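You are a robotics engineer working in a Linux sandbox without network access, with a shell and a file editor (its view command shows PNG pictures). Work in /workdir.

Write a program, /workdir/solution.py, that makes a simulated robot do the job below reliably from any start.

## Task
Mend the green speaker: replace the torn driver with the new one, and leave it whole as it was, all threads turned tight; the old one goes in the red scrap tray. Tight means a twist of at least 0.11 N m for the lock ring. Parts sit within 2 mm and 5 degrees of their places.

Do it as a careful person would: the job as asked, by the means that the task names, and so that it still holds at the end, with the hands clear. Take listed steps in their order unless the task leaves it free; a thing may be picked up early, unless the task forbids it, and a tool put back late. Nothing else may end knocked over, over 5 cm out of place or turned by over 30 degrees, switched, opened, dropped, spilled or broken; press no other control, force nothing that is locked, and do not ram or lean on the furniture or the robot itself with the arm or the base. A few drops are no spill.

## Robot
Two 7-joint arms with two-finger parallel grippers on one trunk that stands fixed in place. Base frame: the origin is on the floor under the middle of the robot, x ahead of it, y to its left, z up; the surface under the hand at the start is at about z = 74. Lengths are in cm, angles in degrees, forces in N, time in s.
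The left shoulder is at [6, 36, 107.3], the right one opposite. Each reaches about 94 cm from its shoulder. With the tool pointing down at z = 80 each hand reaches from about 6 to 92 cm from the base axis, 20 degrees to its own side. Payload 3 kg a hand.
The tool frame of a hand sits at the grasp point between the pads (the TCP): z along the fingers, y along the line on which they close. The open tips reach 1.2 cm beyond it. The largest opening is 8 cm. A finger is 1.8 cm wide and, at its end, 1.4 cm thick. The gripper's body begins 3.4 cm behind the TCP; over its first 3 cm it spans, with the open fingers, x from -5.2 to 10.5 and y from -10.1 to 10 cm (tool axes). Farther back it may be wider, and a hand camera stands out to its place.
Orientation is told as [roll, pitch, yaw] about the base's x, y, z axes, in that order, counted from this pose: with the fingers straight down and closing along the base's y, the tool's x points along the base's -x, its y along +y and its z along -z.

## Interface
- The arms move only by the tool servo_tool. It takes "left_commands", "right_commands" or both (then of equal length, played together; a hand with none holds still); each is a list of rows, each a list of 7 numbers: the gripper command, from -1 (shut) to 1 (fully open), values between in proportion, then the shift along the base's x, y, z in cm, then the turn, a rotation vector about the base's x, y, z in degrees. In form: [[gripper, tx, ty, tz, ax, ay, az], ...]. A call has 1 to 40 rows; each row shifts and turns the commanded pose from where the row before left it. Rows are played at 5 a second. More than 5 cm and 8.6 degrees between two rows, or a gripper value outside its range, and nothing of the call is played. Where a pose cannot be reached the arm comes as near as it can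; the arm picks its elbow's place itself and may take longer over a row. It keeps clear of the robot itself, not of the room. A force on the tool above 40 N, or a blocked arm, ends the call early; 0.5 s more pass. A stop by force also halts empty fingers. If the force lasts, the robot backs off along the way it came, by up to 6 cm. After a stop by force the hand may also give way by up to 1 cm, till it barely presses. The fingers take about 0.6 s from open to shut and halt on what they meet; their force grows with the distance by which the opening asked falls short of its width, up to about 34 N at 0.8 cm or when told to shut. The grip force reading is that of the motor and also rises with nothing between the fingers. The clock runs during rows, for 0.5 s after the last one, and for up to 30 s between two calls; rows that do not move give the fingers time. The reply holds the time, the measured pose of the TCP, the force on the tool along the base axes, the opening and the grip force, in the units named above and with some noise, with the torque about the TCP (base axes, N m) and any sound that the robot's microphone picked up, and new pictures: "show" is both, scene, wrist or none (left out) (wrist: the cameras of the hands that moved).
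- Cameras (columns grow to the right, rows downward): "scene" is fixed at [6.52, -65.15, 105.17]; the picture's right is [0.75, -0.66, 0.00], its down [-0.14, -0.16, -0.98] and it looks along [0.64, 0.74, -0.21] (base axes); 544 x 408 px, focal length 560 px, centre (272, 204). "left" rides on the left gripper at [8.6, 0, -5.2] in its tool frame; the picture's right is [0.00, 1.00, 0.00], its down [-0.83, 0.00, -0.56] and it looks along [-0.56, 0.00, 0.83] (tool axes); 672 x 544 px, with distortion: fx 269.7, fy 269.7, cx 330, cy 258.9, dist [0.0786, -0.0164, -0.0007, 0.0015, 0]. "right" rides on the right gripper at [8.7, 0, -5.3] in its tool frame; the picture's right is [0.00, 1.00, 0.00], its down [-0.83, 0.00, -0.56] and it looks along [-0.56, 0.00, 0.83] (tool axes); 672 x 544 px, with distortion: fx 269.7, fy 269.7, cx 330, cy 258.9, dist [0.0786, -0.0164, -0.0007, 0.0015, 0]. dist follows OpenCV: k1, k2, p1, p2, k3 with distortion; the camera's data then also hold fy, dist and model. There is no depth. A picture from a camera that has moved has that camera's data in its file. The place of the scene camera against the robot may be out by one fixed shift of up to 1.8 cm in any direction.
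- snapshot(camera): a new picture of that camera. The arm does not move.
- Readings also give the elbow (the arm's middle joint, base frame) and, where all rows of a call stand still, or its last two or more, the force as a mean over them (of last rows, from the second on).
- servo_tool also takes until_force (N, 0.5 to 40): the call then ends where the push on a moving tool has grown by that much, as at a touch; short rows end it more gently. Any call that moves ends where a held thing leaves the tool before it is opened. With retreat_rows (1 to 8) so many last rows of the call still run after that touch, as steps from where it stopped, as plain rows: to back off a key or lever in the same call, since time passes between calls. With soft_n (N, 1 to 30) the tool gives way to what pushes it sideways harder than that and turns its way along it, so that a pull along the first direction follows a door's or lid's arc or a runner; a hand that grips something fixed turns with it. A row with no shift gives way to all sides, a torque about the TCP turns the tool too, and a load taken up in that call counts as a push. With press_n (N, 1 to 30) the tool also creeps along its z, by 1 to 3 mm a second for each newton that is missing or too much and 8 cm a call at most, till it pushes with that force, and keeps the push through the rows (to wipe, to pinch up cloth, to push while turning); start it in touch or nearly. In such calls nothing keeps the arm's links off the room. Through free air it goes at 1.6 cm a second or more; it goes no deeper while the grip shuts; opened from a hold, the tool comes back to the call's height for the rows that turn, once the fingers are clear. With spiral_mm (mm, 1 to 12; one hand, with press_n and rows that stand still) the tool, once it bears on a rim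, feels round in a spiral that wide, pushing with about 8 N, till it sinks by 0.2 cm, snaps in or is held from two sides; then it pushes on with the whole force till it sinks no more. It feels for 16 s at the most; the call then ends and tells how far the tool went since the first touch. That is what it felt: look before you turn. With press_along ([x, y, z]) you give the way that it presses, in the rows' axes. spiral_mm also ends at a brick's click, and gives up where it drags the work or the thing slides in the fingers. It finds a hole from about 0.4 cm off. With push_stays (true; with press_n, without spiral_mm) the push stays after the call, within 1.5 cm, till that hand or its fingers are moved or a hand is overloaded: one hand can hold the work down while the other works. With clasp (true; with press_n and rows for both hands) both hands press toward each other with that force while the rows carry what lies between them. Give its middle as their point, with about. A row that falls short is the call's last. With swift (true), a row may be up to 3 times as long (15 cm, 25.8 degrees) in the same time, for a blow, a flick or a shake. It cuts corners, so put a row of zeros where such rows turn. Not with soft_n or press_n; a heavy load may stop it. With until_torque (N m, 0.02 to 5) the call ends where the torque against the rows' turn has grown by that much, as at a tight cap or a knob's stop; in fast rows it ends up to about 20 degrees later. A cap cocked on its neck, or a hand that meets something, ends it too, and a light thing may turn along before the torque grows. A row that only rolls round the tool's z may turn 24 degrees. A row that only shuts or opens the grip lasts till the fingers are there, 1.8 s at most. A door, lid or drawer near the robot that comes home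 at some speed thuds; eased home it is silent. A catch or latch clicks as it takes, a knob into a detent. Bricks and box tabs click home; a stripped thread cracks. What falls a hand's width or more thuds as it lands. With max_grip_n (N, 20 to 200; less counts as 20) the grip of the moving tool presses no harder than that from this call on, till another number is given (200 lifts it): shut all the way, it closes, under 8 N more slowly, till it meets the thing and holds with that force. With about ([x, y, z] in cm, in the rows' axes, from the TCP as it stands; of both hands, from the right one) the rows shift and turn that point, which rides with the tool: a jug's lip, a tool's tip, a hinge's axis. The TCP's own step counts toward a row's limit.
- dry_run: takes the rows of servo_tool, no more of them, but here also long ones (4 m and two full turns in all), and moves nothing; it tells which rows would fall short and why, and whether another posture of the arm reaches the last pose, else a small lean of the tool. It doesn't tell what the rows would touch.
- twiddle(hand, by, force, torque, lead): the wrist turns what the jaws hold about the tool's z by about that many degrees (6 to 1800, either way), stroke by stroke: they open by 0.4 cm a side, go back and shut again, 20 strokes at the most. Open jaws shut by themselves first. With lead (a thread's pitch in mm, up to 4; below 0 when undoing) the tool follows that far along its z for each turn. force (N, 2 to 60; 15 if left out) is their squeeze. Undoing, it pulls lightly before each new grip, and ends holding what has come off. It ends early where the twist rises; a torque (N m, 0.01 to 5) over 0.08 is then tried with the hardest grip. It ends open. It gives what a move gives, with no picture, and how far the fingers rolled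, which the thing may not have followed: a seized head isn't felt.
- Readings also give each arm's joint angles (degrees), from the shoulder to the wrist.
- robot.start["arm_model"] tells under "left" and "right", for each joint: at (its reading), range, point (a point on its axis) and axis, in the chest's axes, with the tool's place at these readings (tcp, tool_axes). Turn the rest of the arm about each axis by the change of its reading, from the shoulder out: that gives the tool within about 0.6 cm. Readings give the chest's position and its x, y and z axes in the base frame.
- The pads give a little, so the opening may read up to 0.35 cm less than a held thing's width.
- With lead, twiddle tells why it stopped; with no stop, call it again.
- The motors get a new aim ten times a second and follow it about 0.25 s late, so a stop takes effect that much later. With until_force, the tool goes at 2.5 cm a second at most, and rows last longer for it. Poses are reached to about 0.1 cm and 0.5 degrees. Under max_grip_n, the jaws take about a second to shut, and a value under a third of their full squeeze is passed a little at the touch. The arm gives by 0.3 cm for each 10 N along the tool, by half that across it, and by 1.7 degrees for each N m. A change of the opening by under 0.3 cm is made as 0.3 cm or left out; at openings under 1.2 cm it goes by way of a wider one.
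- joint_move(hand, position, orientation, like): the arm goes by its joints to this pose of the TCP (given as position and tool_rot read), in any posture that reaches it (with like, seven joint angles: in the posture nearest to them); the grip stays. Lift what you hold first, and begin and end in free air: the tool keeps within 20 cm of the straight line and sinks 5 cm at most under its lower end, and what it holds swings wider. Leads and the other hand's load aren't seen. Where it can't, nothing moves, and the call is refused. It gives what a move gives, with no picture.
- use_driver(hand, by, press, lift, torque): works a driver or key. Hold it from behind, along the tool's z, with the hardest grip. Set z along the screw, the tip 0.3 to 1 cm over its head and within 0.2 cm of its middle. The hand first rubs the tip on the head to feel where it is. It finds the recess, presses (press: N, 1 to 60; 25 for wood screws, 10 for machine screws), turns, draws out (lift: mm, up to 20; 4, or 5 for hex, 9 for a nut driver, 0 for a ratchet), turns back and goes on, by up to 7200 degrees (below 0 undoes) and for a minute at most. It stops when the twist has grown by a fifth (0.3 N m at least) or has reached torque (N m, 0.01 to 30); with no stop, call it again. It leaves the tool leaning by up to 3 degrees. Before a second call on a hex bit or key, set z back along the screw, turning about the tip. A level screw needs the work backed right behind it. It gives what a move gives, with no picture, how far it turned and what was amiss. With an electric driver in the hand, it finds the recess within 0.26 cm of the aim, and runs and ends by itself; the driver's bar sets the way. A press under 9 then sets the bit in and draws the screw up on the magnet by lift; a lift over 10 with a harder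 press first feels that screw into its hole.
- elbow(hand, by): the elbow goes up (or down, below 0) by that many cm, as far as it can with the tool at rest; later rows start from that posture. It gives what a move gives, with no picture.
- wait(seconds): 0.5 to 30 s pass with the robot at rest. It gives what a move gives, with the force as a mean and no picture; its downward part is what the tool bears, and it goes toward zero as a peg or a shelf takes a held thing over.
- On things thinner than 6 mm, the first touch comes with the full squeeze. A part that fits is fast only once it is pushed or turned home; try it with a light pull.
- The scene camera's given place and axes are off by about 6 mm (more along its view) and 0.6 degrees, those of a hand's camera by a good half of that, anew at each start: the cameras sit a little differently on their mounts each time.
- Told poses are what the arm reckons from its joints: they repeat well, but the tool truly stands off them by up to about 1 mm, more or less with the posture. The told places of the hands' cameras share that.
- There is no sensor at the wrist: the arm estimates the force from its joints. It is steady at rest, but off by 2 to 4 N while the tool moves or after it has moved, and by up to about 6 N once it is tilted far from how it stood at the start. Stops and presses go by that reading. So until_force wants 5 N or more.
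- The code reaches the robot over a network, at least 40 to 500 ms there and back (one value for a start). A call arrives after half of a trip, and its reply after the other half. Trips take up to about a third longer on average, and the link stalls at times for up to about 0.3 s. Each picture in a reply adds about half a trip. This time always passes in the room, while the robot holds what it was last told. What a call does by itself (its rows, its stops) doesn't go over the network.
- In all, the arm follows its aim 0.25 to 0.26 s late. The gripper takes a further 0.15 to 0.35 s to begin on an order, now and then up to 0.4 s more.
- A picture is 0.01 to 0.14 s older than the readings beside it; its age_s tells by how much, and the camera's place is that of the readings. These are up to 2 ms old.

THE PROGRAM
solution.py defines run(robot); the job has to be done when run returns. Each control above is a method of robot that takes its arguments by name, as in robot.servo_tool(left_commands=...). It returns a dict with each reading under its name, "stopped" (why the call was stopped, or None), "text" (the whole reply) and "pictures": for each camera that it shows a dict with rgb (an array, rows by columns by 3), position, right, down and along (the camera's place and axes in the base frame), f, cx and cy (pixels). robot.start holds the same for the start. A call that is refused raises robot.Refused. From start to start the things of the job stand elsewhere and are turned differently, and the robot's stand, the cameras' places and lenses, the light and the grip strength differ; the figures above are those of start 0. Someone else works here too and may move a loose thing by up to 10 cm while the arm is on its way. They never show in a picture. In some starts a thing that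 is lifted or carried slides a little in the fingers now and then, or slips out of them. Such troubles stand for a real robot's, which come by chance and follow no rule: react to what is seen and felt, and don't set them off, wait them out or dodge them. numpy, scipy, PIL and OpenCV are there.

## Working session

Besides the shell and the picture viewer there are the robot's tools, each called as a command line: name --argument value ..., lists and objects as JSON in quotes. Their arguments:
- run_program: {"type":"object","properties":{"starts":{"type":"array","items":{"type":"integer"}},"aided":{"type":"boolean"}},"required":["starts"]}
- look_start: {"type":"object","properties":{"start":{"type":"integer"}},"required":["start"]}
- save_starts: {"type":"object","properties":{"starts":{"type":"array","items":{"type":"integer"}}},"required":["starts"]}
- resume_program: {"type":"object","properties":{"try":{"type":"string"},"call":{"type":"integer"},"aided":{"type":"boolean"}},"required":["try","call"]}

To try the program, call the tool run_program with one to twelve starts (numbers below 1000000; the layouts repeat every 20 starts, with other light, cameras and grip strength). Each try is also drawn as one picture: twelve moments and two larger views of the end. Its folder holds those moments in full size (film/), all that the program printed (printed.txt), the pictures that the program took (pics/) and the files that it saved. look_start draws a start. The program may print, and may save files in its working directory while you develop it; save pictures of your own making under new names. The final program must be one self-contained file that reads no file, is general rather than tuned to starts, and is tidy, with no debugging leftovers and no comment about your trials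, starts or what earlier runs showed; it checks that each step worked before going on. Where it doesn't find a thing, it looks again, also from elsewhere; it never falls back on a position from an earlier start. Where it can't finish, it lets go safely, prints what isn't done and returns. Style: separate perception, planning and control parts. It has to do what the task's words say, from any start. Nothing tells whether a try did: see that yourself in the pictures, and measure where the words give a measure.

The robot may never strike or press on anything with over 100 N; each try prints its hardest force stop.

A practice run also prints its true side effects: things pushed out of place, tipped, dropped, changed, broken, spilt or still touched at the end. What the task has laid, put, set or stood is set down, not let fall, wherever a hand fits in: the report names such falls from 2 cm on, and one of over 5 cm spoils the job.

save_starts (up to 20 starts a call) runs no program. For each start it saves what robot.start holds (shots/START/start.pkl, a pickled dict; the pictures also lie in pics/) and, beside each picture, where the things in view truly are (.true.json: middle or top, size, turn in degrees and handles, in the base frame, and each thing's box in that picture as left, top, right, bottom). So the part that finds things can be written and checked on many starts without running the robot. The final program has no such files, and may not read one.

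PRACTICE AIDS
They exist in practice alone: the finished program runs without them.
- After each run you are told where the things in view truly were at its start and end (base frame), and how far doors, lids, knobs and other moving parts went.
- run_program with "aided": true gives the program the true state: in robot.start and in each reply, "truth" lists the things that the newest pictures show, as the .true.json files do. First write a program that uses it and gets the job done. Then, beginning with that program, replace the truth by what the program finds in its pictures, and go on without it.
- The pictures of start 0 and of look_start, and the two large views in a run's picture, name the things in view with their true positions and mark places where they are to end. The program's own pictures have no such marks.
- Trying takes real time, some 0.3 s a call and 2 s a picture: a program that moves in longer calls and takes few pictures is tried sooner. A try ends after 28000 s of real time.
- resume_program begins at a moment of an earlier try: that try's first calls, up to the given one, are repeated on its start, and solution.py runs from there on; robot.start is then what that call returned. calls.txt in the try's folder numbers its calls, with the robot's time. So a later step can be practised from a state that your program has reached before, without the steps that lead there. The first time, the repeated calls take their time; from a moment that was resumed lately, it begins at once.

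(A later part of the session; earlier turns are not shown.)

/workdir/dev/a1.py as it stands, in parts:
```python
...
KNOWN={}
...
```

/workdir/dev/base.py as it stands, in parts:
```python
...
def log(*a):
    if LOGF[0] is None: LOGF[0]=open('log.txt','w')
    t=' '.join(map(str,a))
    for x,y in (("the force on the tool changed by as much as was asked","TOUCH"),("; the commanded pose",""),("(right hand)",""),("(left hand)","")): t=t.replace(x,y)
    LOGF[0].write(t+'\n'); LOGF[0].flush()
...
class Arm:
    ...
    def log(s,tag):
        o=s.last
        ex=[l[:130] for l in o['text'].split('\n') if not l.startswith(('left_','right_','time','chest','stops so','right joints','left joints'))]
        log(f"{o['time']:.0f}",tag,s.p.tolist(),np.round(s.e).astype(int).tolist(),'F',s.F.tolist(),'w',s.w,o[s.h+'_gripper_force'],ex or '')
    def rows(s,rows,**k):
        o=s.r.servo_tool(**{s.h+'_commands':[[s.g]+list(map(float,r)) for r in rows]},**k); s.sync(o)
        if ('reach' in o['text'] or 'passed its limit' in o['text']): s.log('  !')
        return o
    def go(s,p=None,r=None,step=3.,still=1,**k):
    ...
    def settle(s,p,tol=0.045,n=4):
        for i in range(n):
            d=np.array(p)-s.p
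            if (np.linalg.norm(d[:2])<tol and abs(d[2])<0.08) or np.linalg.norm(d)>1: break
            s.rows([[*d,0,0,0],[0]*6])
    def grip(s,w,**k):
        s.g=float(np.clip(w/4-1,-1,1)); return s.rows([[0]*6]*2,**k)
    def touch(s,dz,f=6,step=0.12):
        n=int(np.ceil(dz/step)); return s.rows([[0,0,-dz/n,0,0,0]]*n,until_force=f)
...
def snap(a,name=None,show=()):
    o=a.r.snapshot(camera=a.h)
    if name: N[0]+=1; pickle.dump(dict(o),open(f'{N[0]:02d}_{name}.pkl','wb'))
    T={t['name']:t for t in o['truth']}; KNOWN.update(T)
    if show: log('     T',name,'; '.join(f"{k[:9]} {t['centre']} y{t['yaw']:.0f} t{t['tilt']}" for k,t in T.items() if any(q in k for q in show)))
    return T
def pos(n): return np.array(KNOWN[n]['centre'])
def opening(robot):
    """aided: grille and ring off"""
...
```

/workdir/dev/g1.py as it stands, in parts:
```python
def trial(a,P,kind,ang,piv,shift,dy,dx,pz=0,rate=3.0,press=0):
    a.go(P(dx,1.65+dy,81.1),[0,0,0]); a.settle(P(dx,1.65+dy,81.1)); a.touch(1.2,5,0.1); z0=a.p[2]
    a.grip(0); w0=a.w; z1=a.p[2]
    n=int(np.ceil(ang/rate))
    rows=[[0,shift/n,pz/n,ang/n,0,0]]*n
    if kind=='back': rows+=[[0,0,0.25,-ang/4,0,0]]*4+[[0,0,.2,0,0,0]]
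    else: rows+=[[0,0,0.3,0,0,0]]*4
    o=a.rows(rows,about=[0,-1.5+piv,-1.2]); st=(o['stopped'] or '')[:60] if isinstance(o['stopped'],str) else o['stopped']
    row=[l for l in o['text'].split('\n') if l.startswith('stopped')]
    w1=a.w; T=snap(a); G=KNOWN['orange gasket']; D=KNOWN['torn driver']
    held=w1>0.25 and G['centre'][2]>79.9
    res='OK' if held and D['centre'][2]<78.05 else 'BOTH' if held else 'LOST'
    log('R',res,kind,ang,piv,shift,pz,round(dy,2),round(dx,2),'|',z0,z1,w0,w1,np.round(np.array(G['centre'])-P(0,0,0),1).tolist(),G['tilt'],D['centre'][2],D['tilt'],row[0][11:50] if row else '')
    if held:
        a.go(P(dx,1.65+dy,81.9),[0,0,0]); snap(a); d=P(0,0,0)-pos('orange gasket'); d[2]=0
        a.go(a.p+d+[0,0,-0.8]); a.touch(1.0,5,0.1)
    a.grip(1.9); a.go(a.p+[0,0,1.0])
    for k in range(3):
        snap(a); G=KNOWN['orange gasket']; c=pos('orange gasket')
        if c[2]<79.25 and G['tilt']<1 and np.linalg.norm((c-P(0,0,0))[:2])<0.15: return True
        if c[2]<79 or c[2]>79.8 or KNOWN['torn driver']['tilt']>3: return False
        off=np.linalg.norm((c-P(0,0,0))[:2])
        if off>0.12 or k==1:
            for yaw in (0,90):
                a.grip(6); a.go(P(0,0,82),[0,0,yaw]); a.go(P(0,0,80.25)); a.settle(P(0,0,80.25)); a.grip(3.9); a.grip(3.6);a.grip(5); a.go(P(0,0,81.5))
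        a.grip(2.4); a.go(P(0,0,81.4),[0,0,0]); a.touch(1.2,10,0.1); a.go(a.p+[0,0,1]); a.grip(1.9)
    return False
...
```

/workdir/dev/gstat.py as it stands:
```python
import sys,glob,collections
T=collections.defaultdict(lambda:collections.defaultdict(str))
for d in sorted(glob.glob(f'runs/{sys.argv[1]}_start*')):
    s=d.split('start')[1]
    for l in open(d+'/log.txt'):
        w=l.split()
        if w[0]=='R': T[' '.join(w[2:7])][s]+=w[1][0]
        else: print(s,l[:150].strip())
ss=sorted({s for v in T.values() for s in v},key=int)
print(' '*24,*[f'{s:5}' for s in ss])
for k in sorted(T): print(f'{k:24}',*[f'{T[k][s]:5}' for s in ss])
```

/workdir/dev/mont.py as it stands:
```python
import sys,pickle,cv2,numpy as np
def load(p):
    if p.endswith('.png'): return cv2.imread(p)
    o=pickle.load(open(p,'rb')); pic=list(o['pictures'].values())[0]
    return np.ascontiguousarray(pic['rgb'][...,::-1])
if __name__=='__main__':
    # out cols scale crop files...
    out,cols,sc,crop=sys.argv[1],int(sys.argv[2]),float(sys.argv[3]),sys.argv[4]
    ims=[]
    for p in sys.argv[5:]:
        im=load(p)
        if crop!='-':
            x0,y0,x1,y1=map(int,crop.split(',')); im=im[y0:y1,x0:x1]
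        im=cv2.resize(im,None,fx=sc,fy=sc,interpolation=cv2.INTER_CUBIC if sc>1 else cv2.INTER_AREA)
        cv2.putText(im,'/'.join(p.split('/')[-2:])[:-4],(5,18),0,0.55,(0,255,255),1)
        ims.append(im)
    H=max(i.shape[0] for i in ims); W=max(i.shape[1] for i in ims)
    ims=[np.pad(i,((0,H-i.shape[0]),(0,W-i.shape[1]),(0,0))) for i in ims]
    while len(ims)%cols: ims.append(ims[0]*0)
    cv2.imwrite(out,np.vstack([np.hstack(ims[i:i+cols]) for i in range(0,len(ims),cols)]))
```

```bash
cd /workdir && python3 dev/gstat.py 031;  grep -h '^R' runs/031_start{9,11}/log.txt | cut -c1-160 | head -30
```

```text
11 139 left [56.63, -13.02, 91.57] [-90, 0, -90] F [0.3, 0.3, -3.3] w 2.88 38.1
11 139 right [56.55, -12.99, 93.96] [0, 0, 0] F [1.8, -1.3, -1.5] w 3.7 38.0
11 T hand orange ga [56.6, -12.9, 93.4] y-89 t0; torn driv [56.6, -12.9, 92.1] y-89 t0
11 T hand2 orange ga [56.6, -13.0, 93.4] y-89 t4; torn driv [56.6, -12.9, 92.1] y-89 t4
11 no reset
5 156 left [51.44, -8.12, 91.73] [-90, 0, -90] F [-1.6, 1.5, -0.6] w 2.9 39.5
5 156 right [51.45, -7.99, 93.94] [0, 0, 0] F [-2.3, -1.3, -1.5] w 3.7 39.3
5 T hand orange ga [51.4, -8.0, 93.4] y-90 t0; torn driv [51.4, -8.0, 92.1] y-90 t0
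5 T hand2 orange ga [51.4, -8.0, 93.4] y-90 t0; torn driv [51.4, -8.1, 92.1] y-90 t0
5 no reset
9 153 left [56.51, -8.0, 91.7] [-90, 0, -90] F [1.2, 5.8, -2.0] w 2.88 40.7
9 153 right [56.49, -8.03, 93.97] [0, 0, 0] F [1.2, 0.9, 0.5] w 3.7 41.2
9 T hand orange ga [56.5, -7.9, 93.4] y-90 t0; torn driv [56.5, -7.9, 92.1] y-90 t0
9 T hand2 orange ga [56.5, -8.0, 93.4] y-90 t4; torn driv [56.5, -7.9, 92.1] y-90 t4
9 283   ! [56.53, -6.09, 94.82] [3, -1, 1] F [0.8, 3.2, 3.2] w 5.98 0.5 ['stopped in row 2 : the force on the tool passed its limit at 43 N (the reading
9 no reset
                         5     9     11   
2od 14/2 -1.85/0 0.3 200 F                
2wall 0/3 0/0 0 200      LLO   LL    LLF  
2wall 10/1.5 -4/0 0 200  LLL   LF    FLF  
2wall 14/2 -1.85/0 0 20  LLL   LL    LFF  
2wall 14/2 -1.85/0 0 200 LLL   LL    FLL  
R LOST 2wall 14/2 -1.85/0 0 200 | 1.73 1.72 0.0 0.0 [0.0, 0.2, -0.2] 4 -1.5 4 
R LOST 2wall 10/1.5 -4/0 0 200 | 1.47 1.47 0.0 0.0 [0.0, 0.2, -0.2] 3 -1.5 3 
R LOST 2wall 14/2 -1.85/0 0 20 | 1.58 1.58 0.0 0.0 [0.0, 0.1, -0.1] 3 -1.4 3 
R LOST 2wall 0/3 0/0 0 200 | 1.34 1.35 0.0 0.0 [0.0, 0.1, -0.1] 2 -1.4 2 
R LOST 2wall 14/2 -1.85/0 0 200 | 1.36 1.35 0.0 0.0 [0.0, 0.1, -0.1] 1 -1.4 1 
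R FLUNG 2wall 10/1.5 -4/0 0 200 | 1.18 1.14 0.42 0.0 [-0.1, 0.3, -0.2] 3 -1.4 3 row 3 : the held 
R LOST 2wall 14/2 -1.85/0 0 20 | 1.36 1.37 0.0 0.0 [0.1, 0.2, -0.1] 3 -1.4 3 
R LOST 2wall 0/3 0/0 0 200 | 1.43 1.4 0.0 0.0 [0.0, 0.1, -0.1] 4 -1.4 4 
R FLUNG 2wall 14/2 -1.85/0 0 200 | 1.57 1.57 0.0 0.0 [0.0, 0.2, -0.3] 4 -1.5 4 
R FLUNG 2wall 10/1.5 -4/0 0 200 | 1.37 1.35 0.0 0.0 [0.1, 0.3, -0.2] 3 -1.5 3 
R LOST 2wall 14/2 -1.85/0 0 20 | 1.58 1.55 0.0 0.0 [0.0, 0.1, -0.2] 2 -1.5 2 
R LOST 2wall 0/3 0/0 0 200 | 1.46 1.46 0.0 0.0 [0.0, 0.2, -0.1] 2 -1.4 2 
R LOST 2wall 14/2 -1.85/0 0 200 | 1.63 1.63 0.0 0.0 [0.0, 0.1, -0.1] 1 -1.4 1 
R LOST 2wall 10/1.5 -4/0 0 200 | 1.58 1.58 0.0 0.0 [0.0, 0.1, -0.1] 1 -1.4 1 
R FLUNG 2wall 14/2 -1.85/0 0 20 | 1.24 1.23 0.0 0.0 [-0.1, 0.2, -0.2] 4 -1.4 4 
R LOST 2wall 0/3 0/0 0 200 | 1.45 1.44 0.0 0.0 [0.1, 0.1, -0.1] 5 -1.3 5 
R LOST 2wall 14/2 -1.85/0 0 200 | 1.41 1.39 0.0 0.0 [0.0, 0.1, 0.0] 5 -1.3 5 
R FLUNG 2wall 10/1.5 -4/0 0 200 | 1.29 1.28 0.0 0.0 [-0.1, 0.1, -0.1] 6 -1.4 5 
R FLUNG 2wall 14/2 -1.85/0 0 20 | 1.21 1.2 0.0 0.0 [0.1, 0.1, -0.2] 6 -1.5 6 
R FLUNG 2wall 0/3 0/0 0 200 | 1.3 1.28 0.0 0.0 [0.0, 0.1, -0.1] 6 -1.4 6 
```

```bash
cd /workdir && grep -n -E "twiddle|snapshot" runs/031_start11/calls.txt | head -8 | cut -c1-150; sed -n 48,56p runs/031_start11/calls.txt | cut -c1-150; grep -n -E "snapshot" runs/031_start9/calls.txt | head -6 | cut -c1-100;  grep -n -E "snapshot" runs/031_start5/calls.txt | head -7 | cut -c1-100
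```

```text
3:3 5.6 s snapshot
5:5 8.2 s snapshot
17:17 27.1 s snapshot
24:24 89.2 s twiddle
34:34 111.1 s snapshot
43:43 123.7 s snapshot
51:51 138.7 s snapshot
52:52 139.0 s snapshot
48 135.5 s servo_tool
49 136.6 s servo_tool
50 138.6 s servo_tool
51 138.7 s snapshot
52 139.0 s snapshot
53 140.6 s servo_tool
54 141.7 s servo_tool
55 141.9 s snapshot
56 142.2 s snapshot
3:3 5.2 s snapshot
5:5 8.1 s snapshot
21:21 33.8 s snapshot
37:37 118.2 s snapshot
47:47 133.9 s snapshot
58:58 153.7 s snapshot
3:3 5.7 s snapshot
5:5 8.4 s snapshot
18:18 30.2 s snapshot
32:32 124.7 s snapshot
44:44 141.8 s snapshot
51:51 156.0 s snapshot
52:52 156.4 s snapshot
```

```bash
cd /workdir && cat > dev/g4.py <<'EOF'
def series(a,P,name,steps,about):
    a.grip(1.9); a.go(P(0,1.65,81.1),[0,0,0]); a.settle(P(0,1.65,81.1)); a.touch(1.2,5,0.1); a.grip(0,max_grip_n=200); F0=a.F.copy(); p0=a.p.copy()
    piv=a.p+about; log('==',name,a.p,a.w)
    for k,r in enumerate(steps):
        o=a.rows([r,[0]*6,[0]*6],about=list(map(float,piv-a.p))); piv=piv+r[:3]
        snap(a,f'{name}_{k}' if k%2 else None); G=KNOWN['orange gasket']; D=KNOWN['torn driver']
        log(round(a.e[0]),np.round(a.p-p0,2)[1:],'F',np.round(a.F-F0,1)[1:],'w',a.w,'G',np.round(G['centre']-P(0,0,79.2),1)[1:],G['tilt'],'D',np.round(D['centre']-P(0,0,77.9),1)[1:],D['tilt'])
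        if a.w<0.2 or (G['tilt']>6 and D['tilt']<1): break
    if a.w>0.25:
        a.go(a.p+[0,0,1]); a.go(P(0,1.65,81.9),[0,0,0]); snap(a); d=P(0,0,0)-pos('orange gasket'); d[2]=0
        a.go(a.p+d+[0,0,-0.8]); a.touch(1.0,5,0.1)
    a.grip(1.9); a.go(a.p+[0,0,1.0]); a.grip(2.4); a.go(P(0,0,81.4),[0,0,0]); a.touch(1.2,10,0.1); z=a.p[2]; a.go(a.p+[0,0,1]); return z<80.8
def run(robot):
    a=Arm(robot,'right'); a.g=0.6
    a.go(None); snap(a); S=pos('torn driver')[:2]; P=lambda x,y,z:np.array([S[0]+x,S[1]+y,z])
    a.go(P(0,1.65,83),[0,0,0])
    for name,steps,about in [('far',[[0,0,0,3,0,0]]*11,[0,-3.5,-1.2]),('far+',[[0,0.03,0,3,0,0]]*11,[0,-3.5,-1.2]),('lift',[[0,0,0.5,0,0,0]]+[[0,0,0,3,0,0]]*11,[0,-2.5,-1.2]),('crow',[[0,0,0,2,0,0]]*8,[0,-1.5,-1.2])]:
        if not series(a,P,name,[np.array(s,float) for s in steps],np.array(about)): break
EOF
cat dev/base.py dev/g4.py > solution.py
```

```text
(no output)
```

resume_program --try "031_start11" --call 34 --aided true

```text
start 11: the program ran to its end; ended at 236 s after 105 calls; force stops 0; side effects: none; picture: runs/032_start11/film.png
truly, at the start (base frame, cm): new driver middle [63.7, -24.8, 75.3], turned 80.0 degrees; green grille middle [64.5, -13.0, 79.0], turned -90.0 degrees; scrap top [72.5, 4.0, 74.4], turned -90.0 degrees; red plug middle [59.0, 11.0, 74.5], turned 180.0 degrees; red plug middle [63.0, 10.6, 74.5], turned 180.0 degrees; red plug middle [55.0, 10.2, 74.5], turned 180.0 degrees; red audio lead middle [59.0, 26.4, 74.2]; red audio lead middle [63.0, 26.0, 74.2]; red audio lead middle [55.0, 25.6, 74.2]; red scrap tray middle [72.5, 4.0, 75.5], turned -90.0 degrees; red plug middle [55.0, 41.0, 74.5], turned 0.0 degrees; red plug middle [63.0, 41.4, 74.5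], turned 0.0 degrees; red plug middle [59.0, 41.8, 74.5], turned 0.0 degrees
truly, at the end (base frame, cm): new driver middle [63.7, -24.8, 75.3], turned 80.0 degrees; orange gasket middle [64.5, -13.0, 79.2], turned -105.0 degrees; lock ring middle [54.0, -3.9, 74.8], turned 90.0 degrees; green grille middle [54.1, -13.0, 75.1], turned -90.0 degrees; torn driver middle [64.5, -13.0, 77.9], turned -104.0 degrees; scrap top [72.5, 4.0, 74.4], turned -90.0 degrees; red scrap tray middle [72.5, 4.0, 75.5], turned -90.0 degrees; red plug middle [63.0, 10.6, 74.5], turned 180.0 degrees; red plug middle [59.0, 11.0, 74.5], turned 180.0 degrees; red plug middle [55.0, 10.2, 74.5], turned 180.0 degrees; leaflet middle [99.6, -10.8, 87.3], turned -108.0 degrees; slim white plug middle [53.0, 47.0, 74.4], turned 180.0 degrees; red plug middle [55.0, 41.0, 74.5], turned 0.0 degrees; slim white plug middle [57.0, 46.4, 74.4], turned 180.0 degrees; red plug middle [59.0, 41.8, 74.5], turned 0.0 degrees; red audio lead middle [63.0, 26.0, 74.2]
```

```bash
cd /workdir && cat runs/032_start11/log.txt
```

```text
== far [ 64.54 -11.31  80.54] 0.44
3 [-0.14  0.16] F [-0.8  0. ] w 0.42 G [0.  0.1] 2 D [0.  0.1] 2
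6 [-0.24  0.32] F [-0.7  0.5] w 0.42 G [0.  0.2] 5 D [0.  0.2] 4
9 [-0.3   0.53] F [-2.9  0.6] w 0.42 G [0.  0.3] 7 D [0.1 0.3] 6
12 [-0.41  0.62] F [-2.9  0.5] w 0.42 G [0.  0.4] 9 D [0.1 0.3] 8
15 [-0.44  0.85] F [0.  0.8] w 0.42 G [0.  0.6] 11 D [0.1 0. ] 0
== far+ [ 64.56 -11.39  80.55] 0.45
2 [-0.08  0.09] F [-2.8 -1.9] w 0.45 G [0.1 0.1] 1 D [0.  0.1] 1
6 [-0.11  0.3 ] F [-2.  -2.5] w 0.45 G [0.1 0.2] 2 D [0.  0.2] 1
8 [-0.05  0.45] F [ 2.1 -1.3] w 0.45 G [0.2 0.4] 4 D [0. 0.] 0
12 [-0.14  0.66] F [ 2.3 -2.1] w 0.45 G [0.2 0.5] 8 D [0. 0.] 0
== lift [ 64.52 -11.39  80.55] 0.45
0 [0.04 0.48] F [-0.2  0.2] w 0.45 G [0.1 0.5] 0 D [0.1 0.5] 0
3 [-0.03  0.6 ] F [-2.1 -0.3] w 0.45 G [0.1 0.5] 2 D [0.1 0.5] 2
6 [-0.14  0.73] F [-1.4 -1.5] w 0.44 G [0.1 0.6] 5 D [0.1 0.6] 5
9 [-0.21  0.88] F [-3.5 -0.3] w 0.44 G [0.1 0.7] 7 D [0.2 0.7] 5
12 [-0.29  0.98] F [-3.2 -1.1] w 0.44 G [0.1 0.8] 8 D [0.2 0.7] 5
15 [-0.4   1.06] F [-2.5 -1.3] w 0.43 G [0.1 0.8] 10 D [0.2 0.7] 7
18 [-0.4  1.2] F [-0.7 -1.6] w 0.44 G [0.2 0.9] 15 D [0. 0.] 0
== crow [ 64.52 -11.38  80.57] 0.44
2 [-0.05  0.03] F [ 1.7 -1.3] w 0.44 G [0.1 0. ] 1 D [0.1 0. ] 0
4 [-0.07  0.07] F [1.6 0.9] w 0.44 G [0.1 0. ] 1 D [0.1 0. ] 1
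6 [-0.16  0.16] F [ 0.8 -0.5] w 0.44 G [0.1 0.1] 3 D [0.1 0.1] 1
8 [-0.2  0.2] F [0.9 0.6] w 0.44 G [0.1 0.1] 3 D [0.1 0.1] 1
10 [-0.21  0.21] F [ 3.1 -0.5] w 0.0 G [0.1 0. ] 0 D [0.1 0. ] 0
```

```bash
cd /workdir && python3 - <<'EOF'
g=open('dev/g1.py').read()
i=g.index("    n=int(np.ceil(ang/rate))"); j=g.index("    o=a.rows(rows,about")
g=g[:i]+"""    n=int(np.ceil(ang/int(kind[1:]))); t=np.radians(ang)
    rows=([[0,0,pz/2,0,0,0]]*2 if kind[0]=='L' else [])+[[0,shift/n,0 if kind[0]=='L' else pz/n,ang/n,0,0]]*n+[[0]*6]+[[0,-shift/6,(1.3-pz)/6,-ang/6,0,0]]*6
"""+g[j:]
g=g.replace("    log('R',res","    if res=='LOST' and (np.linalg.norm(np.array(G['centre'])-P(0,0,79.2))>0.4): res='FLUNG'\n    log('R',res")
g=g[:g.index('def run')]+'''def run(robot):
    a,l,S,P,gs,rs,ks=opening(robot)
    a.grip(1.9); a.go(P(0,1.65,83),[0,0,0])
    rng=np.random.default_rng(int(abs(S[0]*100+S[1]*7+robot.start['right_position'][0]*1000)))
    V=[('L3',24,-2,0,0.3),('L3',24,-2,0.2,0.3),('L3',24,-1,0,0.5),('L3',24,-1,0.2,0.5),('g3',24,-2,0.25,0.3),('g3',24,-2,0.1,0),('g3',24,-2,0.25,0),('L3',18,-2,0.35,0.3),('g2',16,-2,0.2,0.2),('L3',30,-2,0.2,0.3)]
    for rep in range(3):
        for i in rng.permutation(len(V)):
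            k,ang,piv,sh,pz=V[i]
            if not trial(a,P,k,ang,piv,sh,rng.normal(0,0.03),rng.normal(0,0.03),pz): log('no reset'); return
'''
open('dev/g5.py','w').write(g)
EOF
cat dev/base.py dev/g5.py > solution.py
```

```text
(no output)
```

run_program --starts '[5,6,7,8,9,11]' --aided true

```text
start 5: the program ran to its end; ended at 814 s after 496 calls; force stops 0; side effects: none; picture: runs/033_start5/film.png
truly, at the start (base frame, cm): new driver middle [61.1, -24.0, 75.3], turned 161.0 degrees; green grille middle [59.5, -8.0, 79.0], turned -90.0 degrees; scrap top [67.5, 9.0, 74.4], turned -90.0 degrees; red plug middle [58.0, 15.6, 74.5], turned -180.0 degrees; red plug middle [54.0, 16.0, 74.5], turned -180.0 degrees; red audio lead middle [58.0, 31.0, 74.2]; red audio lead middle [54.0, 31.4, 74.2]; red plug middle [50.0, 15.2, 74.5], turned -180.0 degrees; red audio lead middle [50.0, 30.6, 74.2]; red scrap tray middle [67.5, 9.0, 75.5], turned -90.0 degrees; red plug middle [58.0, 46.4, 74.5], turned 0.0 degrees; red plug middle [54.0, 46.8, 74.5], turned 0.0 degrees; red plug middle [50.0, 46.0, 74.5], turned 0.0 degrees; slim white plug middle [56.0, 51.8, 74.4], turned -180.0 degrees; slim white plug middle [52.0, 51.4, 74.4], turned -180.0 degrees; slim white plug middle [48.0, 52.0, 74.4], turned -180.0 degrees
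truly, at the end (base frame, cm): new driver middle [61.1, -24.0, 75.3], turned 161.0 degrees; orange gasket middle [57.8, -9.0, 78.9], turned -86.0 degrees; lock ring middle [49.1, 0.9, 74.8], turned 97.0 degrees; green grille middle [49.0, -8.1, 75.1], turned -90.0 degrees; torn driver middle [59.5, -7.9, 77.9], turned -37.0 degrees; scrap top [67.5, 9.0, 74.4], turned -90.0 degrees; red scrap tray middle [67.5, 9.0, 75.5], turned -90.0 degrees; red plug middle [58.0, 15.6, 74.5], turned -180.0 degrees; red plug middle [54.0, 16.0, 74.5], turned -180.0 degrees; red plug middle [50.0, 15.2, 74.5], turned -180.0 degrees; leaflet middle [93.9, -0.3, 87.3], turned -98.0 degrees; slim white plug middle [48.0, 52.0, 74.4], turned -180.0 degrees; red plug middle [50.0, 46.0, 74.5], turned 0.0 degrees; slim white plug middle [52.0, 51.4, 74.4], turned -180.0 degrees; red plug middle [54.0, 46.8, 74.5], turned 0.0 degrees; slim white plug middle [56.0, 51.8, 74.4], turned -180.0 degrees

start 6: the program ran to its end; ended at 430 s after 285 calls; force stops 0; side effects: none; picture: runs/033_start6/film.png
truly, at the start (base frame, cm): new driver middle [63.4, -9.2, 75.3], turned 41.0 degrees; green grille middle [59.5, 7.0, 79.0], turned -90.0 degrees; scrap top [67.5, 24.0, 74.4], turned -90.0 degrees; red plug middle [50.0, 30.2, 74.5], turned -180.0 degrees; red plug middle [54.0, 31.0, 74.5], turned -180.0 degrees; red plug middle [58.0, 30.6, 74.5], turned -180.0 degrees; red scrap tray middle [67.5, 24.0, 75.5], turned -90.0 degrees; red audio lead middle [50.0, 45.6, 74.2]; red audio lead middle [54.0, 46.4, 74.2]; red audio lead middle [58.0, 46.0, 74.2]; small red speaker middle [66.0, -58.5, 77.3], turned -94.0 degrees
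truly, at the end (base frame, cm): new driver middle [63.4, -9.2, 75.3], turned 41.0 degrees; orange gasket middle [59.3, 9.4, 78.7], turned -91.0 degrees; lock ring middle [49.0, 16.0, 74.8], turned 90.0 degrees; green grille middle [49.1, 7.0, 75.1], turned -90.0 degrees; torn driver middle [59.5, 7.0, 77.9], turned -94.0 degrees; scrap top [67.5, 24.0, 74.4], turned -90.0 degrees; red scrap tray middle [67.5, 24.0, 75.5], turned -90.0 degrees; red plug middle [58.0, 30.6, 74.5], turned -180.0 degrees; red plug middle [54.0, 31.0, 74.5], turned -180.0 degrees; red plug middle [50.0, 30.2, 74.5], turned -180.0 degrees; leaflet middle [90.8, 16.7, 87.3], turned -82.0 degrees; red audio lead middle [50.0, 45.6, 74.2]; red audio lead middle [54.0, 46.4, 74.2]; red plug middle [50.0, 61.0, 74.5], turned 0.0 degrees; red audio lead middle [58.0, 46.0, 74.2]; red plug middle [54.0, 61.8, 74.5], turned 0.0 degrees

start 7: the program ran to its end; ended at 209 s after 104 calls; force stops 0; side effects: none; picture: runs/033_start7/film.png
truly, at the start (base frame, cm): new driver middle [75.8, -0.1, 75.3], turned -116.0 degrees; green grille middle [64.5, -3.0, 79.0], turned -90.0 degrees; scrap top [72.5, 14.0, 74.4], turned -90.0 degrees; red plug middle [55.0, 20.2, 74.5], turned -180.0 degrees; red plug middle [59.0, 21.0, 74.5], turned -180.0 degrees; red plug middle [63.0, 20.6, 74.5], turned -180.0 degrees; red audio lead middle [55.0, 35.6, 74.2]; red audio lead middle [59.0, 36.4, 74.2]; red audio lead middle [63.0, 36.0, 74.2]; red scrap tray middle [72.5, 14.0, 75.5], turned -90.0 degrees; red plug middle [55.0, 51.0, 74.5], turned 0.0 degrees; red plug middle [59.0, 51.8, 74.5], turned 0.0 degrees; red plug middle [63.0, 51.4, 74.5], turned 0.0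 degrees; slim white plug middle [57.0, 56.4, 74.4], turned -180.0 degrees
truly, at the end (base frame, cm): new driver middle [75.8, -0.1, 75.3], turned -116.0 degrees; orange gasket middle [64.5, -0.8, 78.8], turned -94.0 degrees; lock ring middle [54.0, 6.1, 74.8], turned 90.0 degrees; green grille middle [54.0, -3.0, 75.1], turned -90.0 degrees; torn driver middle [64.5, -3.0, 77.9], turned -98.0 degrees; scrap top [72.5, 14.0, 74.4], turned -90.0 degrees; red scrap tray middle [72.5, 14.0, 75.5], turned -90.0 degrees; red plug middle [63.0, 20.6, 74.5], turned -180.0 degrees; red plug middle [59.0, 21.0, 74.5], turned -180.0 degrees; red plug middle [55.0, 20.2, 74.5], turned -180.0 degrees; leaflet middle [97.7, -2.0, 87.3], turned -83.0 degrees; red plug middle [55.0, 51.0, 74.5], turned 0.0 degrees; slim white plug middle [53.0, 57.0, 74.4], turned -180.0 degrees; slim white plug middle [57.0, 56.4, 74.4], turned -180.0 degrees; red plug middle [59.0, 51.8, 74.5], turned 0.0 degrees; red audio lead middle [55.0, 35.6, 74.2]

start 8: the program ran to its end; ended at 1071 s after 631 calls; force stops 0; side effects: none; picture: runs/033_start8/film.png
truly, at the start (base frame, cm): new driver middle [78.7, -11.8, 75.3], turned -67.0 degrees; green grille middle [69.5, -3.0, 79.0], turned -90.0 degrees; scrap top [77.5, 14.0, 74.4], turned -90.0 degrees; red plug middle [68.0, 20.6, 74.5], turned -180.0 degrees; red plug middle [64.0, 21.0, 74.5], turned -180.0 degrees; red plug middle [60.0, 20.2, 74.5], turned -180.0 degrees; red scrap tray middle [77.5, 14.0, 75.5], turned -90.0 degrees; red audio lead middle [68.0, 36.0, 74.2]; red audio lead middle [64.0, 36.4, 74.2]; red audio lead middle [60.0, 35.6, 74.2]
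truly, at the end (base frame, cm): new driver middle [78.7, -11.8, 75.3], turned -67.0 degrees; orange gasket middle [69.6, -3.0, 79.2], turned -135.0 degrees; lock ring middle [59.1, 6.0, 74.8], turned -90.0 degrees; green grille middle [59.1, -3.0, 75.1], turned -90.0 degrees; torn driver middle [69.5, -3.0, 77.9], turned -130.0 degrees; scrap top [77.5, 14.0, 74.4], turned -90.0 degrees; red scrap tray middle [77.5, 14.0, 75.5], turned -90.0 degrees; red plug middle [68.0, 20.6, 74.5], turned -180.0 degrees; red plug middle [64.0, 21.0, 74.5], turned -180.0 degrees; red plug middle [60.0, 20.2, 74.5], turned -180.0 degrees; leaflet middle [103.4, 1.9, 87.3], turned -94.0 degrees; slim white plug middle [58.0, 57.0, 74.4], turned -180.0 degrees; red plug middle [60.0, 51.0, 74.5], turned 0.0 degrees; red audio lead middle [68.0, 36.0, 74.2]; red audio lead middle [60.0, 35.6, 74.2]; red audio lead middle [64.0, 36.4, 74.2]

start 9: the program ran to its end; ended at 337 s after 171 calls; force stops 0; side effects: none; picture: runs/033_start9/film.png
truly, at the start (base frame, cm): new driver middle [61.1, -18.7, 75.3], turned 45.0 degrees; green grille middle [64.5, -8.0, 79.0], turned -90.0 degrees; scrap top [72.5, 9.0, 74.4], turned -90.0 degrees; red plug middle [63.0, 15.6, 74.5], turned -180.0 degrees; red audio lead middle [63.0, 31.0, 74.2]; red plug middle [59.0, 16.0, 74.5], turned -180.0 degrees; red audio lead middle [59.0, 31.4, 74.2]; red audio lead middle [55.0, 30.6, 74.2]; red plug middle [55.0, 15.2, 74.5], turned -180.0 degrees; red scrap tray middle [72.5, 9.0, 75.5], turned -90.0 degrees; red plug middle [63.0, 46.4, 74.5], turned 0.0 degrees; red plug middle [59.0, 46.8, 74.5], turned 0.0 degrees; red plug middle [55.0, 46.0, 74.5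], turned 0.0 degrees; slim white plug middle [61.0, 51.8, 74.4], turned -180.0 degrees; slim white plug middle [57.0, 51.4, 74.4], turned -180.0 degrees; slim white plug middle [53.0, 52.0, 74.4], turned -180.0 degrees
truly, at the end (base frame, cm): new driver middle [61.1, -18.7, 75.3], turned 45.0 degrees; orange gasket middle [64.5, -6.3, 78.9], turned -172.0 degrees; lock ring middle [54.0, 1.2, 74.8], turned 90.0 degrees; green grille middle [54.1, -7.8, 75.1], turned -90.0 degrees; torn driver middle [64.5, -8.0, 77.9], turned -109.0 degrees; scrap top [72.5, 9.0, 74.4], turned -90.0 degrees; red scrap tray middle [72.5, 9.0, 75.5], turned -90.0 degrees; red plug middle [63.0, 15.6, 74.5], turned -180.0 degrees; red plug middle [59.0, 16.0, 74.5], turned -180.0 degrees; red plug middle [55.0, 15.2, 74.5], turned -180.0 degrees; leaflet middle [93.6, -0.7, 87.3], turned -77.0 degrees; slim white plug middle [53.0, 52.0, 74.4], turned -180.0 degrees; red plug middle [55.0, 46.0, 74.5], turned 0.0 degrees; slim white plug middle [57.0, 51.4, 74.4], turned -180.0 degrees; red plug middle [59.0, 46.8, 74.5], turned 0.0 degrees; red audio lead middle [63.0, 31.0, 74.2]

start 11: the program ran to its end; ended at 383 s after 225 calls; force stops 0; side effects: none; picture: runs/033_start11/film.png
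truly, at the start (base frame, cm): new driver middle [63.7, -24.8, 75.3], turned 80.0 degrees; green grille middle [64.5, -13.0, 79.0], turned -90.0 degrees; scrap top [72.5, 4.0, 74.4], turned -90.0 degrees; red plug middle [59.0, 11.0, 74.5], turned 180.0 degrees; red plug middle [63.0, 10.6, 74.5], turned 180.0 degrees; red plug middle [55.0, 10.2, 74.5], turned 180.0 degrees; red audio lead middle [59.0, 26.4, 74.2]; red audio lead middle [63.0, 26.0, 74.2]; red audio lead middle [55.0, 25.6, 74.2]; red scrap tray middle [72.5, 4.0, 75.5], turned -90.0 degrees; red plug middle [55.0, 41.0, 74.5], turned 0.0 degrees; red plug middle [63.0, 41.4, 74.5], turned 0.0 degrees; red plug middle [59.0, 41.8, 74.5], turned 0.0 degrees
truly, at the end (base frame, cm): new driver middle [63.7, -24.8, 75.3], turned 80.0 degrees; orange gasket middle [64.6, -11.3, 78.9], turned -121.0 degrees; lock ring middle [54.0, -3.9, 74.8], turned 90.0 degrees; green grille middle [54.0, -13.0, 75.1], turned -90.0 degrees; torn driver middle [64.5, -13.0, 77.9], turned -112.0 degrees; scrap top [72.5, 4.0, 74.4], turned -90.0 degrees; red scrap tray middle [72.5, 4.0, 75.5], turned -90.0 degrees; red plug middle [63.0, 10.6, 74.5], turned 180.0 degrees; red plug middle [59.0, 11.0, 74.5], turned 180.0 degrees; red plug middle [55.0, 10.2, 74.5], turned 180.0 degrees; leaflet middle [99.6, -10.8, 87.3], turned -108.0 degrees; slim white plug middle [53.0, 47.0, 74.4], turned 180.0 degrees; red plug middle [55.0, 41.0, 74.5], turned 0.0 degrees; slim white plug middle [57.0, 46.4, 74.4], turned 180.0 degrees; red plug middle [59.0, 41.8, 74.5], turned 0.0 degrees; red audio lead middle [63.0, 26.0, 74.2]
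```

```bash
cd /workdir && python3 dev/gstat.py 033; grep -e 'R [LF]' runs/033_start*/log.txt | cut -c10-160 | head -30
```

```text
11 no reset
5 no reset
6 no reset
7 no reset
9 no reset
                         5     6     7     8     9     11   
L3 18 -2 0.35 0.3        OL    OF    F     OOO   O     O    
L3 24 -1 0 0.5           LOO   O     O     OLO         O    
L3 24 -1 0.2 0.5         OO    O           OOO   F     F    
L3 24 -2 0 0.3           BO    O           OLO         O    
L3 24 -2 0.2 0.3         OO    O           OOO   O     O    
L3 30 -2 0.2 0.3         OO    L           OOO   O     O    
g2 16 -2 0.2 0.2         BLL   B           OOO         L    
g3 24 -2 0.1 0           OOO   O     O     OOO   O     O    
g3 24 -2 0.25 0          OOO   O           OLO         O    
g3 24 -2 0.25 0.3        OO    O           OOO   F     O    
start11/log.txt:R LOST g2 16 -2 0.2 0.2 -0.02 -0.01 | 80.56 80.58 0.45 0.0 [0.0, 0.1, 79.2] 1 77.9 0 row 5 : the held thing left
start11/log.txt:R FLUNG L3 24 -1 0.2 0.5 0.03 -0.01 | 80.53 80.55 0.42 0.0 [0.0, 1.4, 79.0] 34 77.9 0 row 11 : the held thing lef
start5/log.txt:R LOST L3 24 -1 0 0.5 -0.01 0.02 | 80.44 80.44 0.44 0.0 [0.1, 0.2, 79.4] 5 77.9 0 row 16 : the held thing lef
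start5/log.txt:R LOST L3 18 -2 0.35 0.3 0.02 -0.05 | 80.44 80.45 0.43 0.0 [0.0, 0.1, 79.2] 0 77.9 0 row 9 : the held thing left
start5/log.txt:R LOST g2 16 -2 0.2 0.2 -0.01 0.04 | 80.44 80.45 0.44 0.0 [0.0, 0.1, 79.3] 3 77.9 0 row 11 : the held thing lef
start5/log.txt:R LOST g2 16 -2 0.2 0.2 0.02 0.02 | 80.43 80.44 0.44 0.0 [0.1, 0.0, 79.3] 2 77.9 0 row 12 : the held thing lef
start6/log.txt:R LOST L3 30 -2 0.2 0.3 0.01 0.0 | 80.49 80.51 0.48 0.0 [0.1, 0.1, 79.3] 3 77.9 0 row 10 : the held thing lef
start6/log.txt:R FLUNG L3 18 -2 0.35 0.3 0.0 -0.01 | 80.47 80.48 0.48 0.0 [-0.2, 1.1, 79.2] 24 77.9 0 row 10 : the held thing lef
start7/log.txt:R FLUNG L3 18 -2 0.35 0.3 0.01 0.01 | 80.53 80.54 0.45 0.0 [-0.3, 1.3, 79.0] 35 77.9 0 row 8 : the held thing left
start8/log.txt:R LOST L3 24 -2 0 0.3 0.03 -0.0 | 80.46 80.48 0.43 0.0 [0.0, 0.1, 79.3] 2 77.9 0 row 11 : the held thing lef
start8/log.txt:R LOST g3 24 -2 0.25 0 -0.02 0.03 | 80.42 80.43 0.47 0.0 [-0.1, 0.2, 79.4] 5 77.9 0 row 10 : the held thing lef
start8/log.txt:R LOST L3 24 -1 0 0.5 0.06 0.0 | 80.42 80.44 0.43 0.0 [0.0, 0.1, 79.3] 2 77.9 0 row 10 : the held thing lef
start9/log.txt:R FLUNG g3 24 -2 0.25 0.3 0.06 -0.0 | 80.41 80.41 0.43 0.0 [0.0, 0.4, 79.4] 7 77.9 0 row 12 : the held thing lef
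start9/log.txt:R FLUNG L3 24 -1 0.2 0.5 0.07 -0.03 | 80.41 80.41 0.44 0.0 [0.2, 1.6, 79.0] 32 77.9 0 row 9 : the held thing left
```

```bash
cd /workdir && python3 dev/mont.py view/a.png 3 0.75 - runs/027_start10/{01_ov0,02_ov1,03_cal0,05_cal2,07_cal4,09_lift_grille}.pkl
```

```text
(no output)
```

View /workdir/view/a.png

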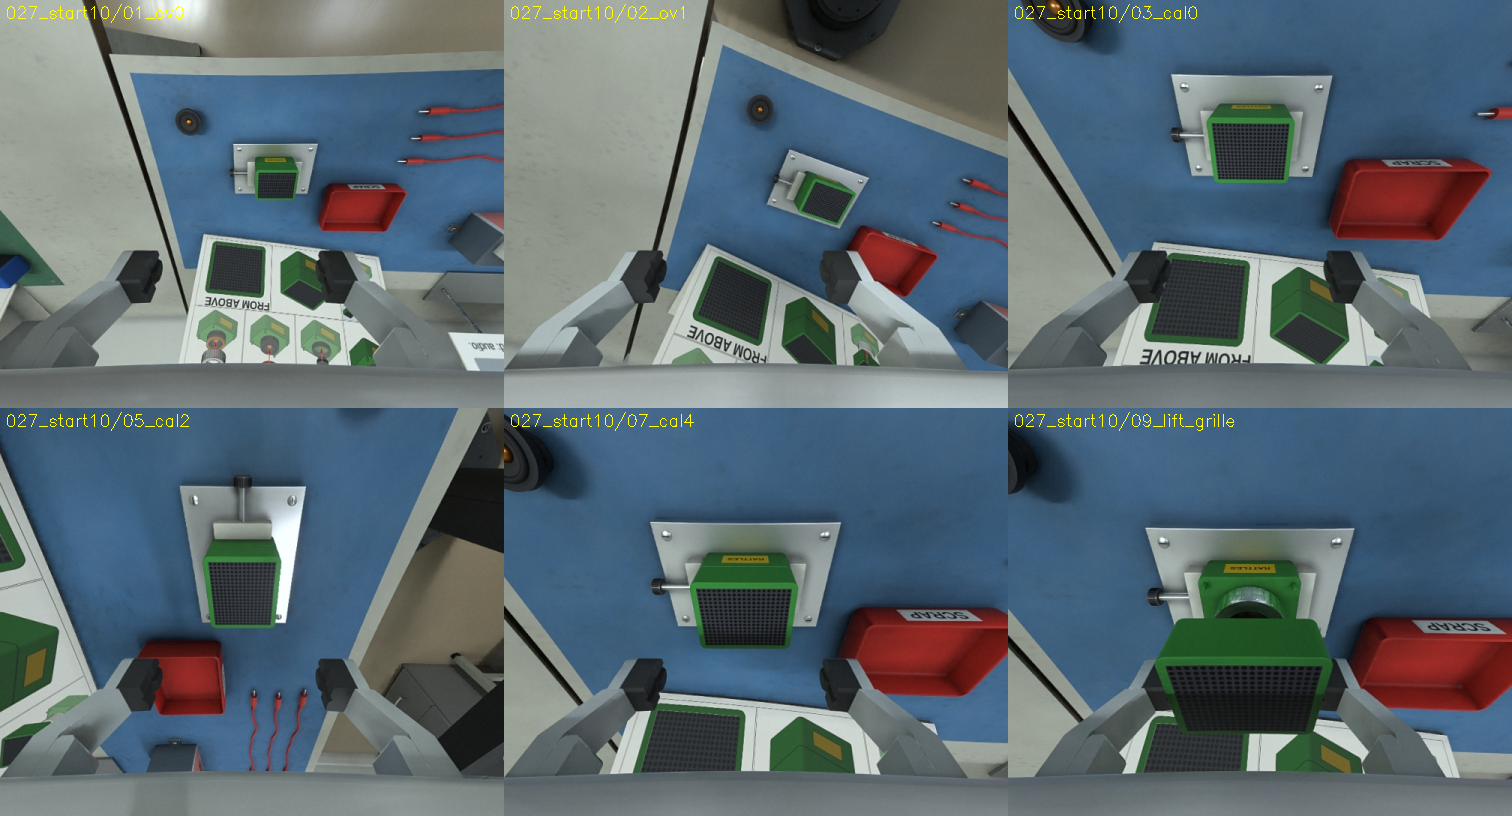

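```bash
cd /workdir && python3 dev/mont.py view/a.png 4 1.25 180,150,480,450 runs/027_start10/{12_ring0,14_held_ring0,17_parked_ring,11_parked_grille,22_parked_gasket,30_over_new_driver,33_lift_new,34_carry_new,38_carry_gasket2,44_carry_ring2,46_tight,28_parked_torn}.pkl
```

```text
(no output)
```

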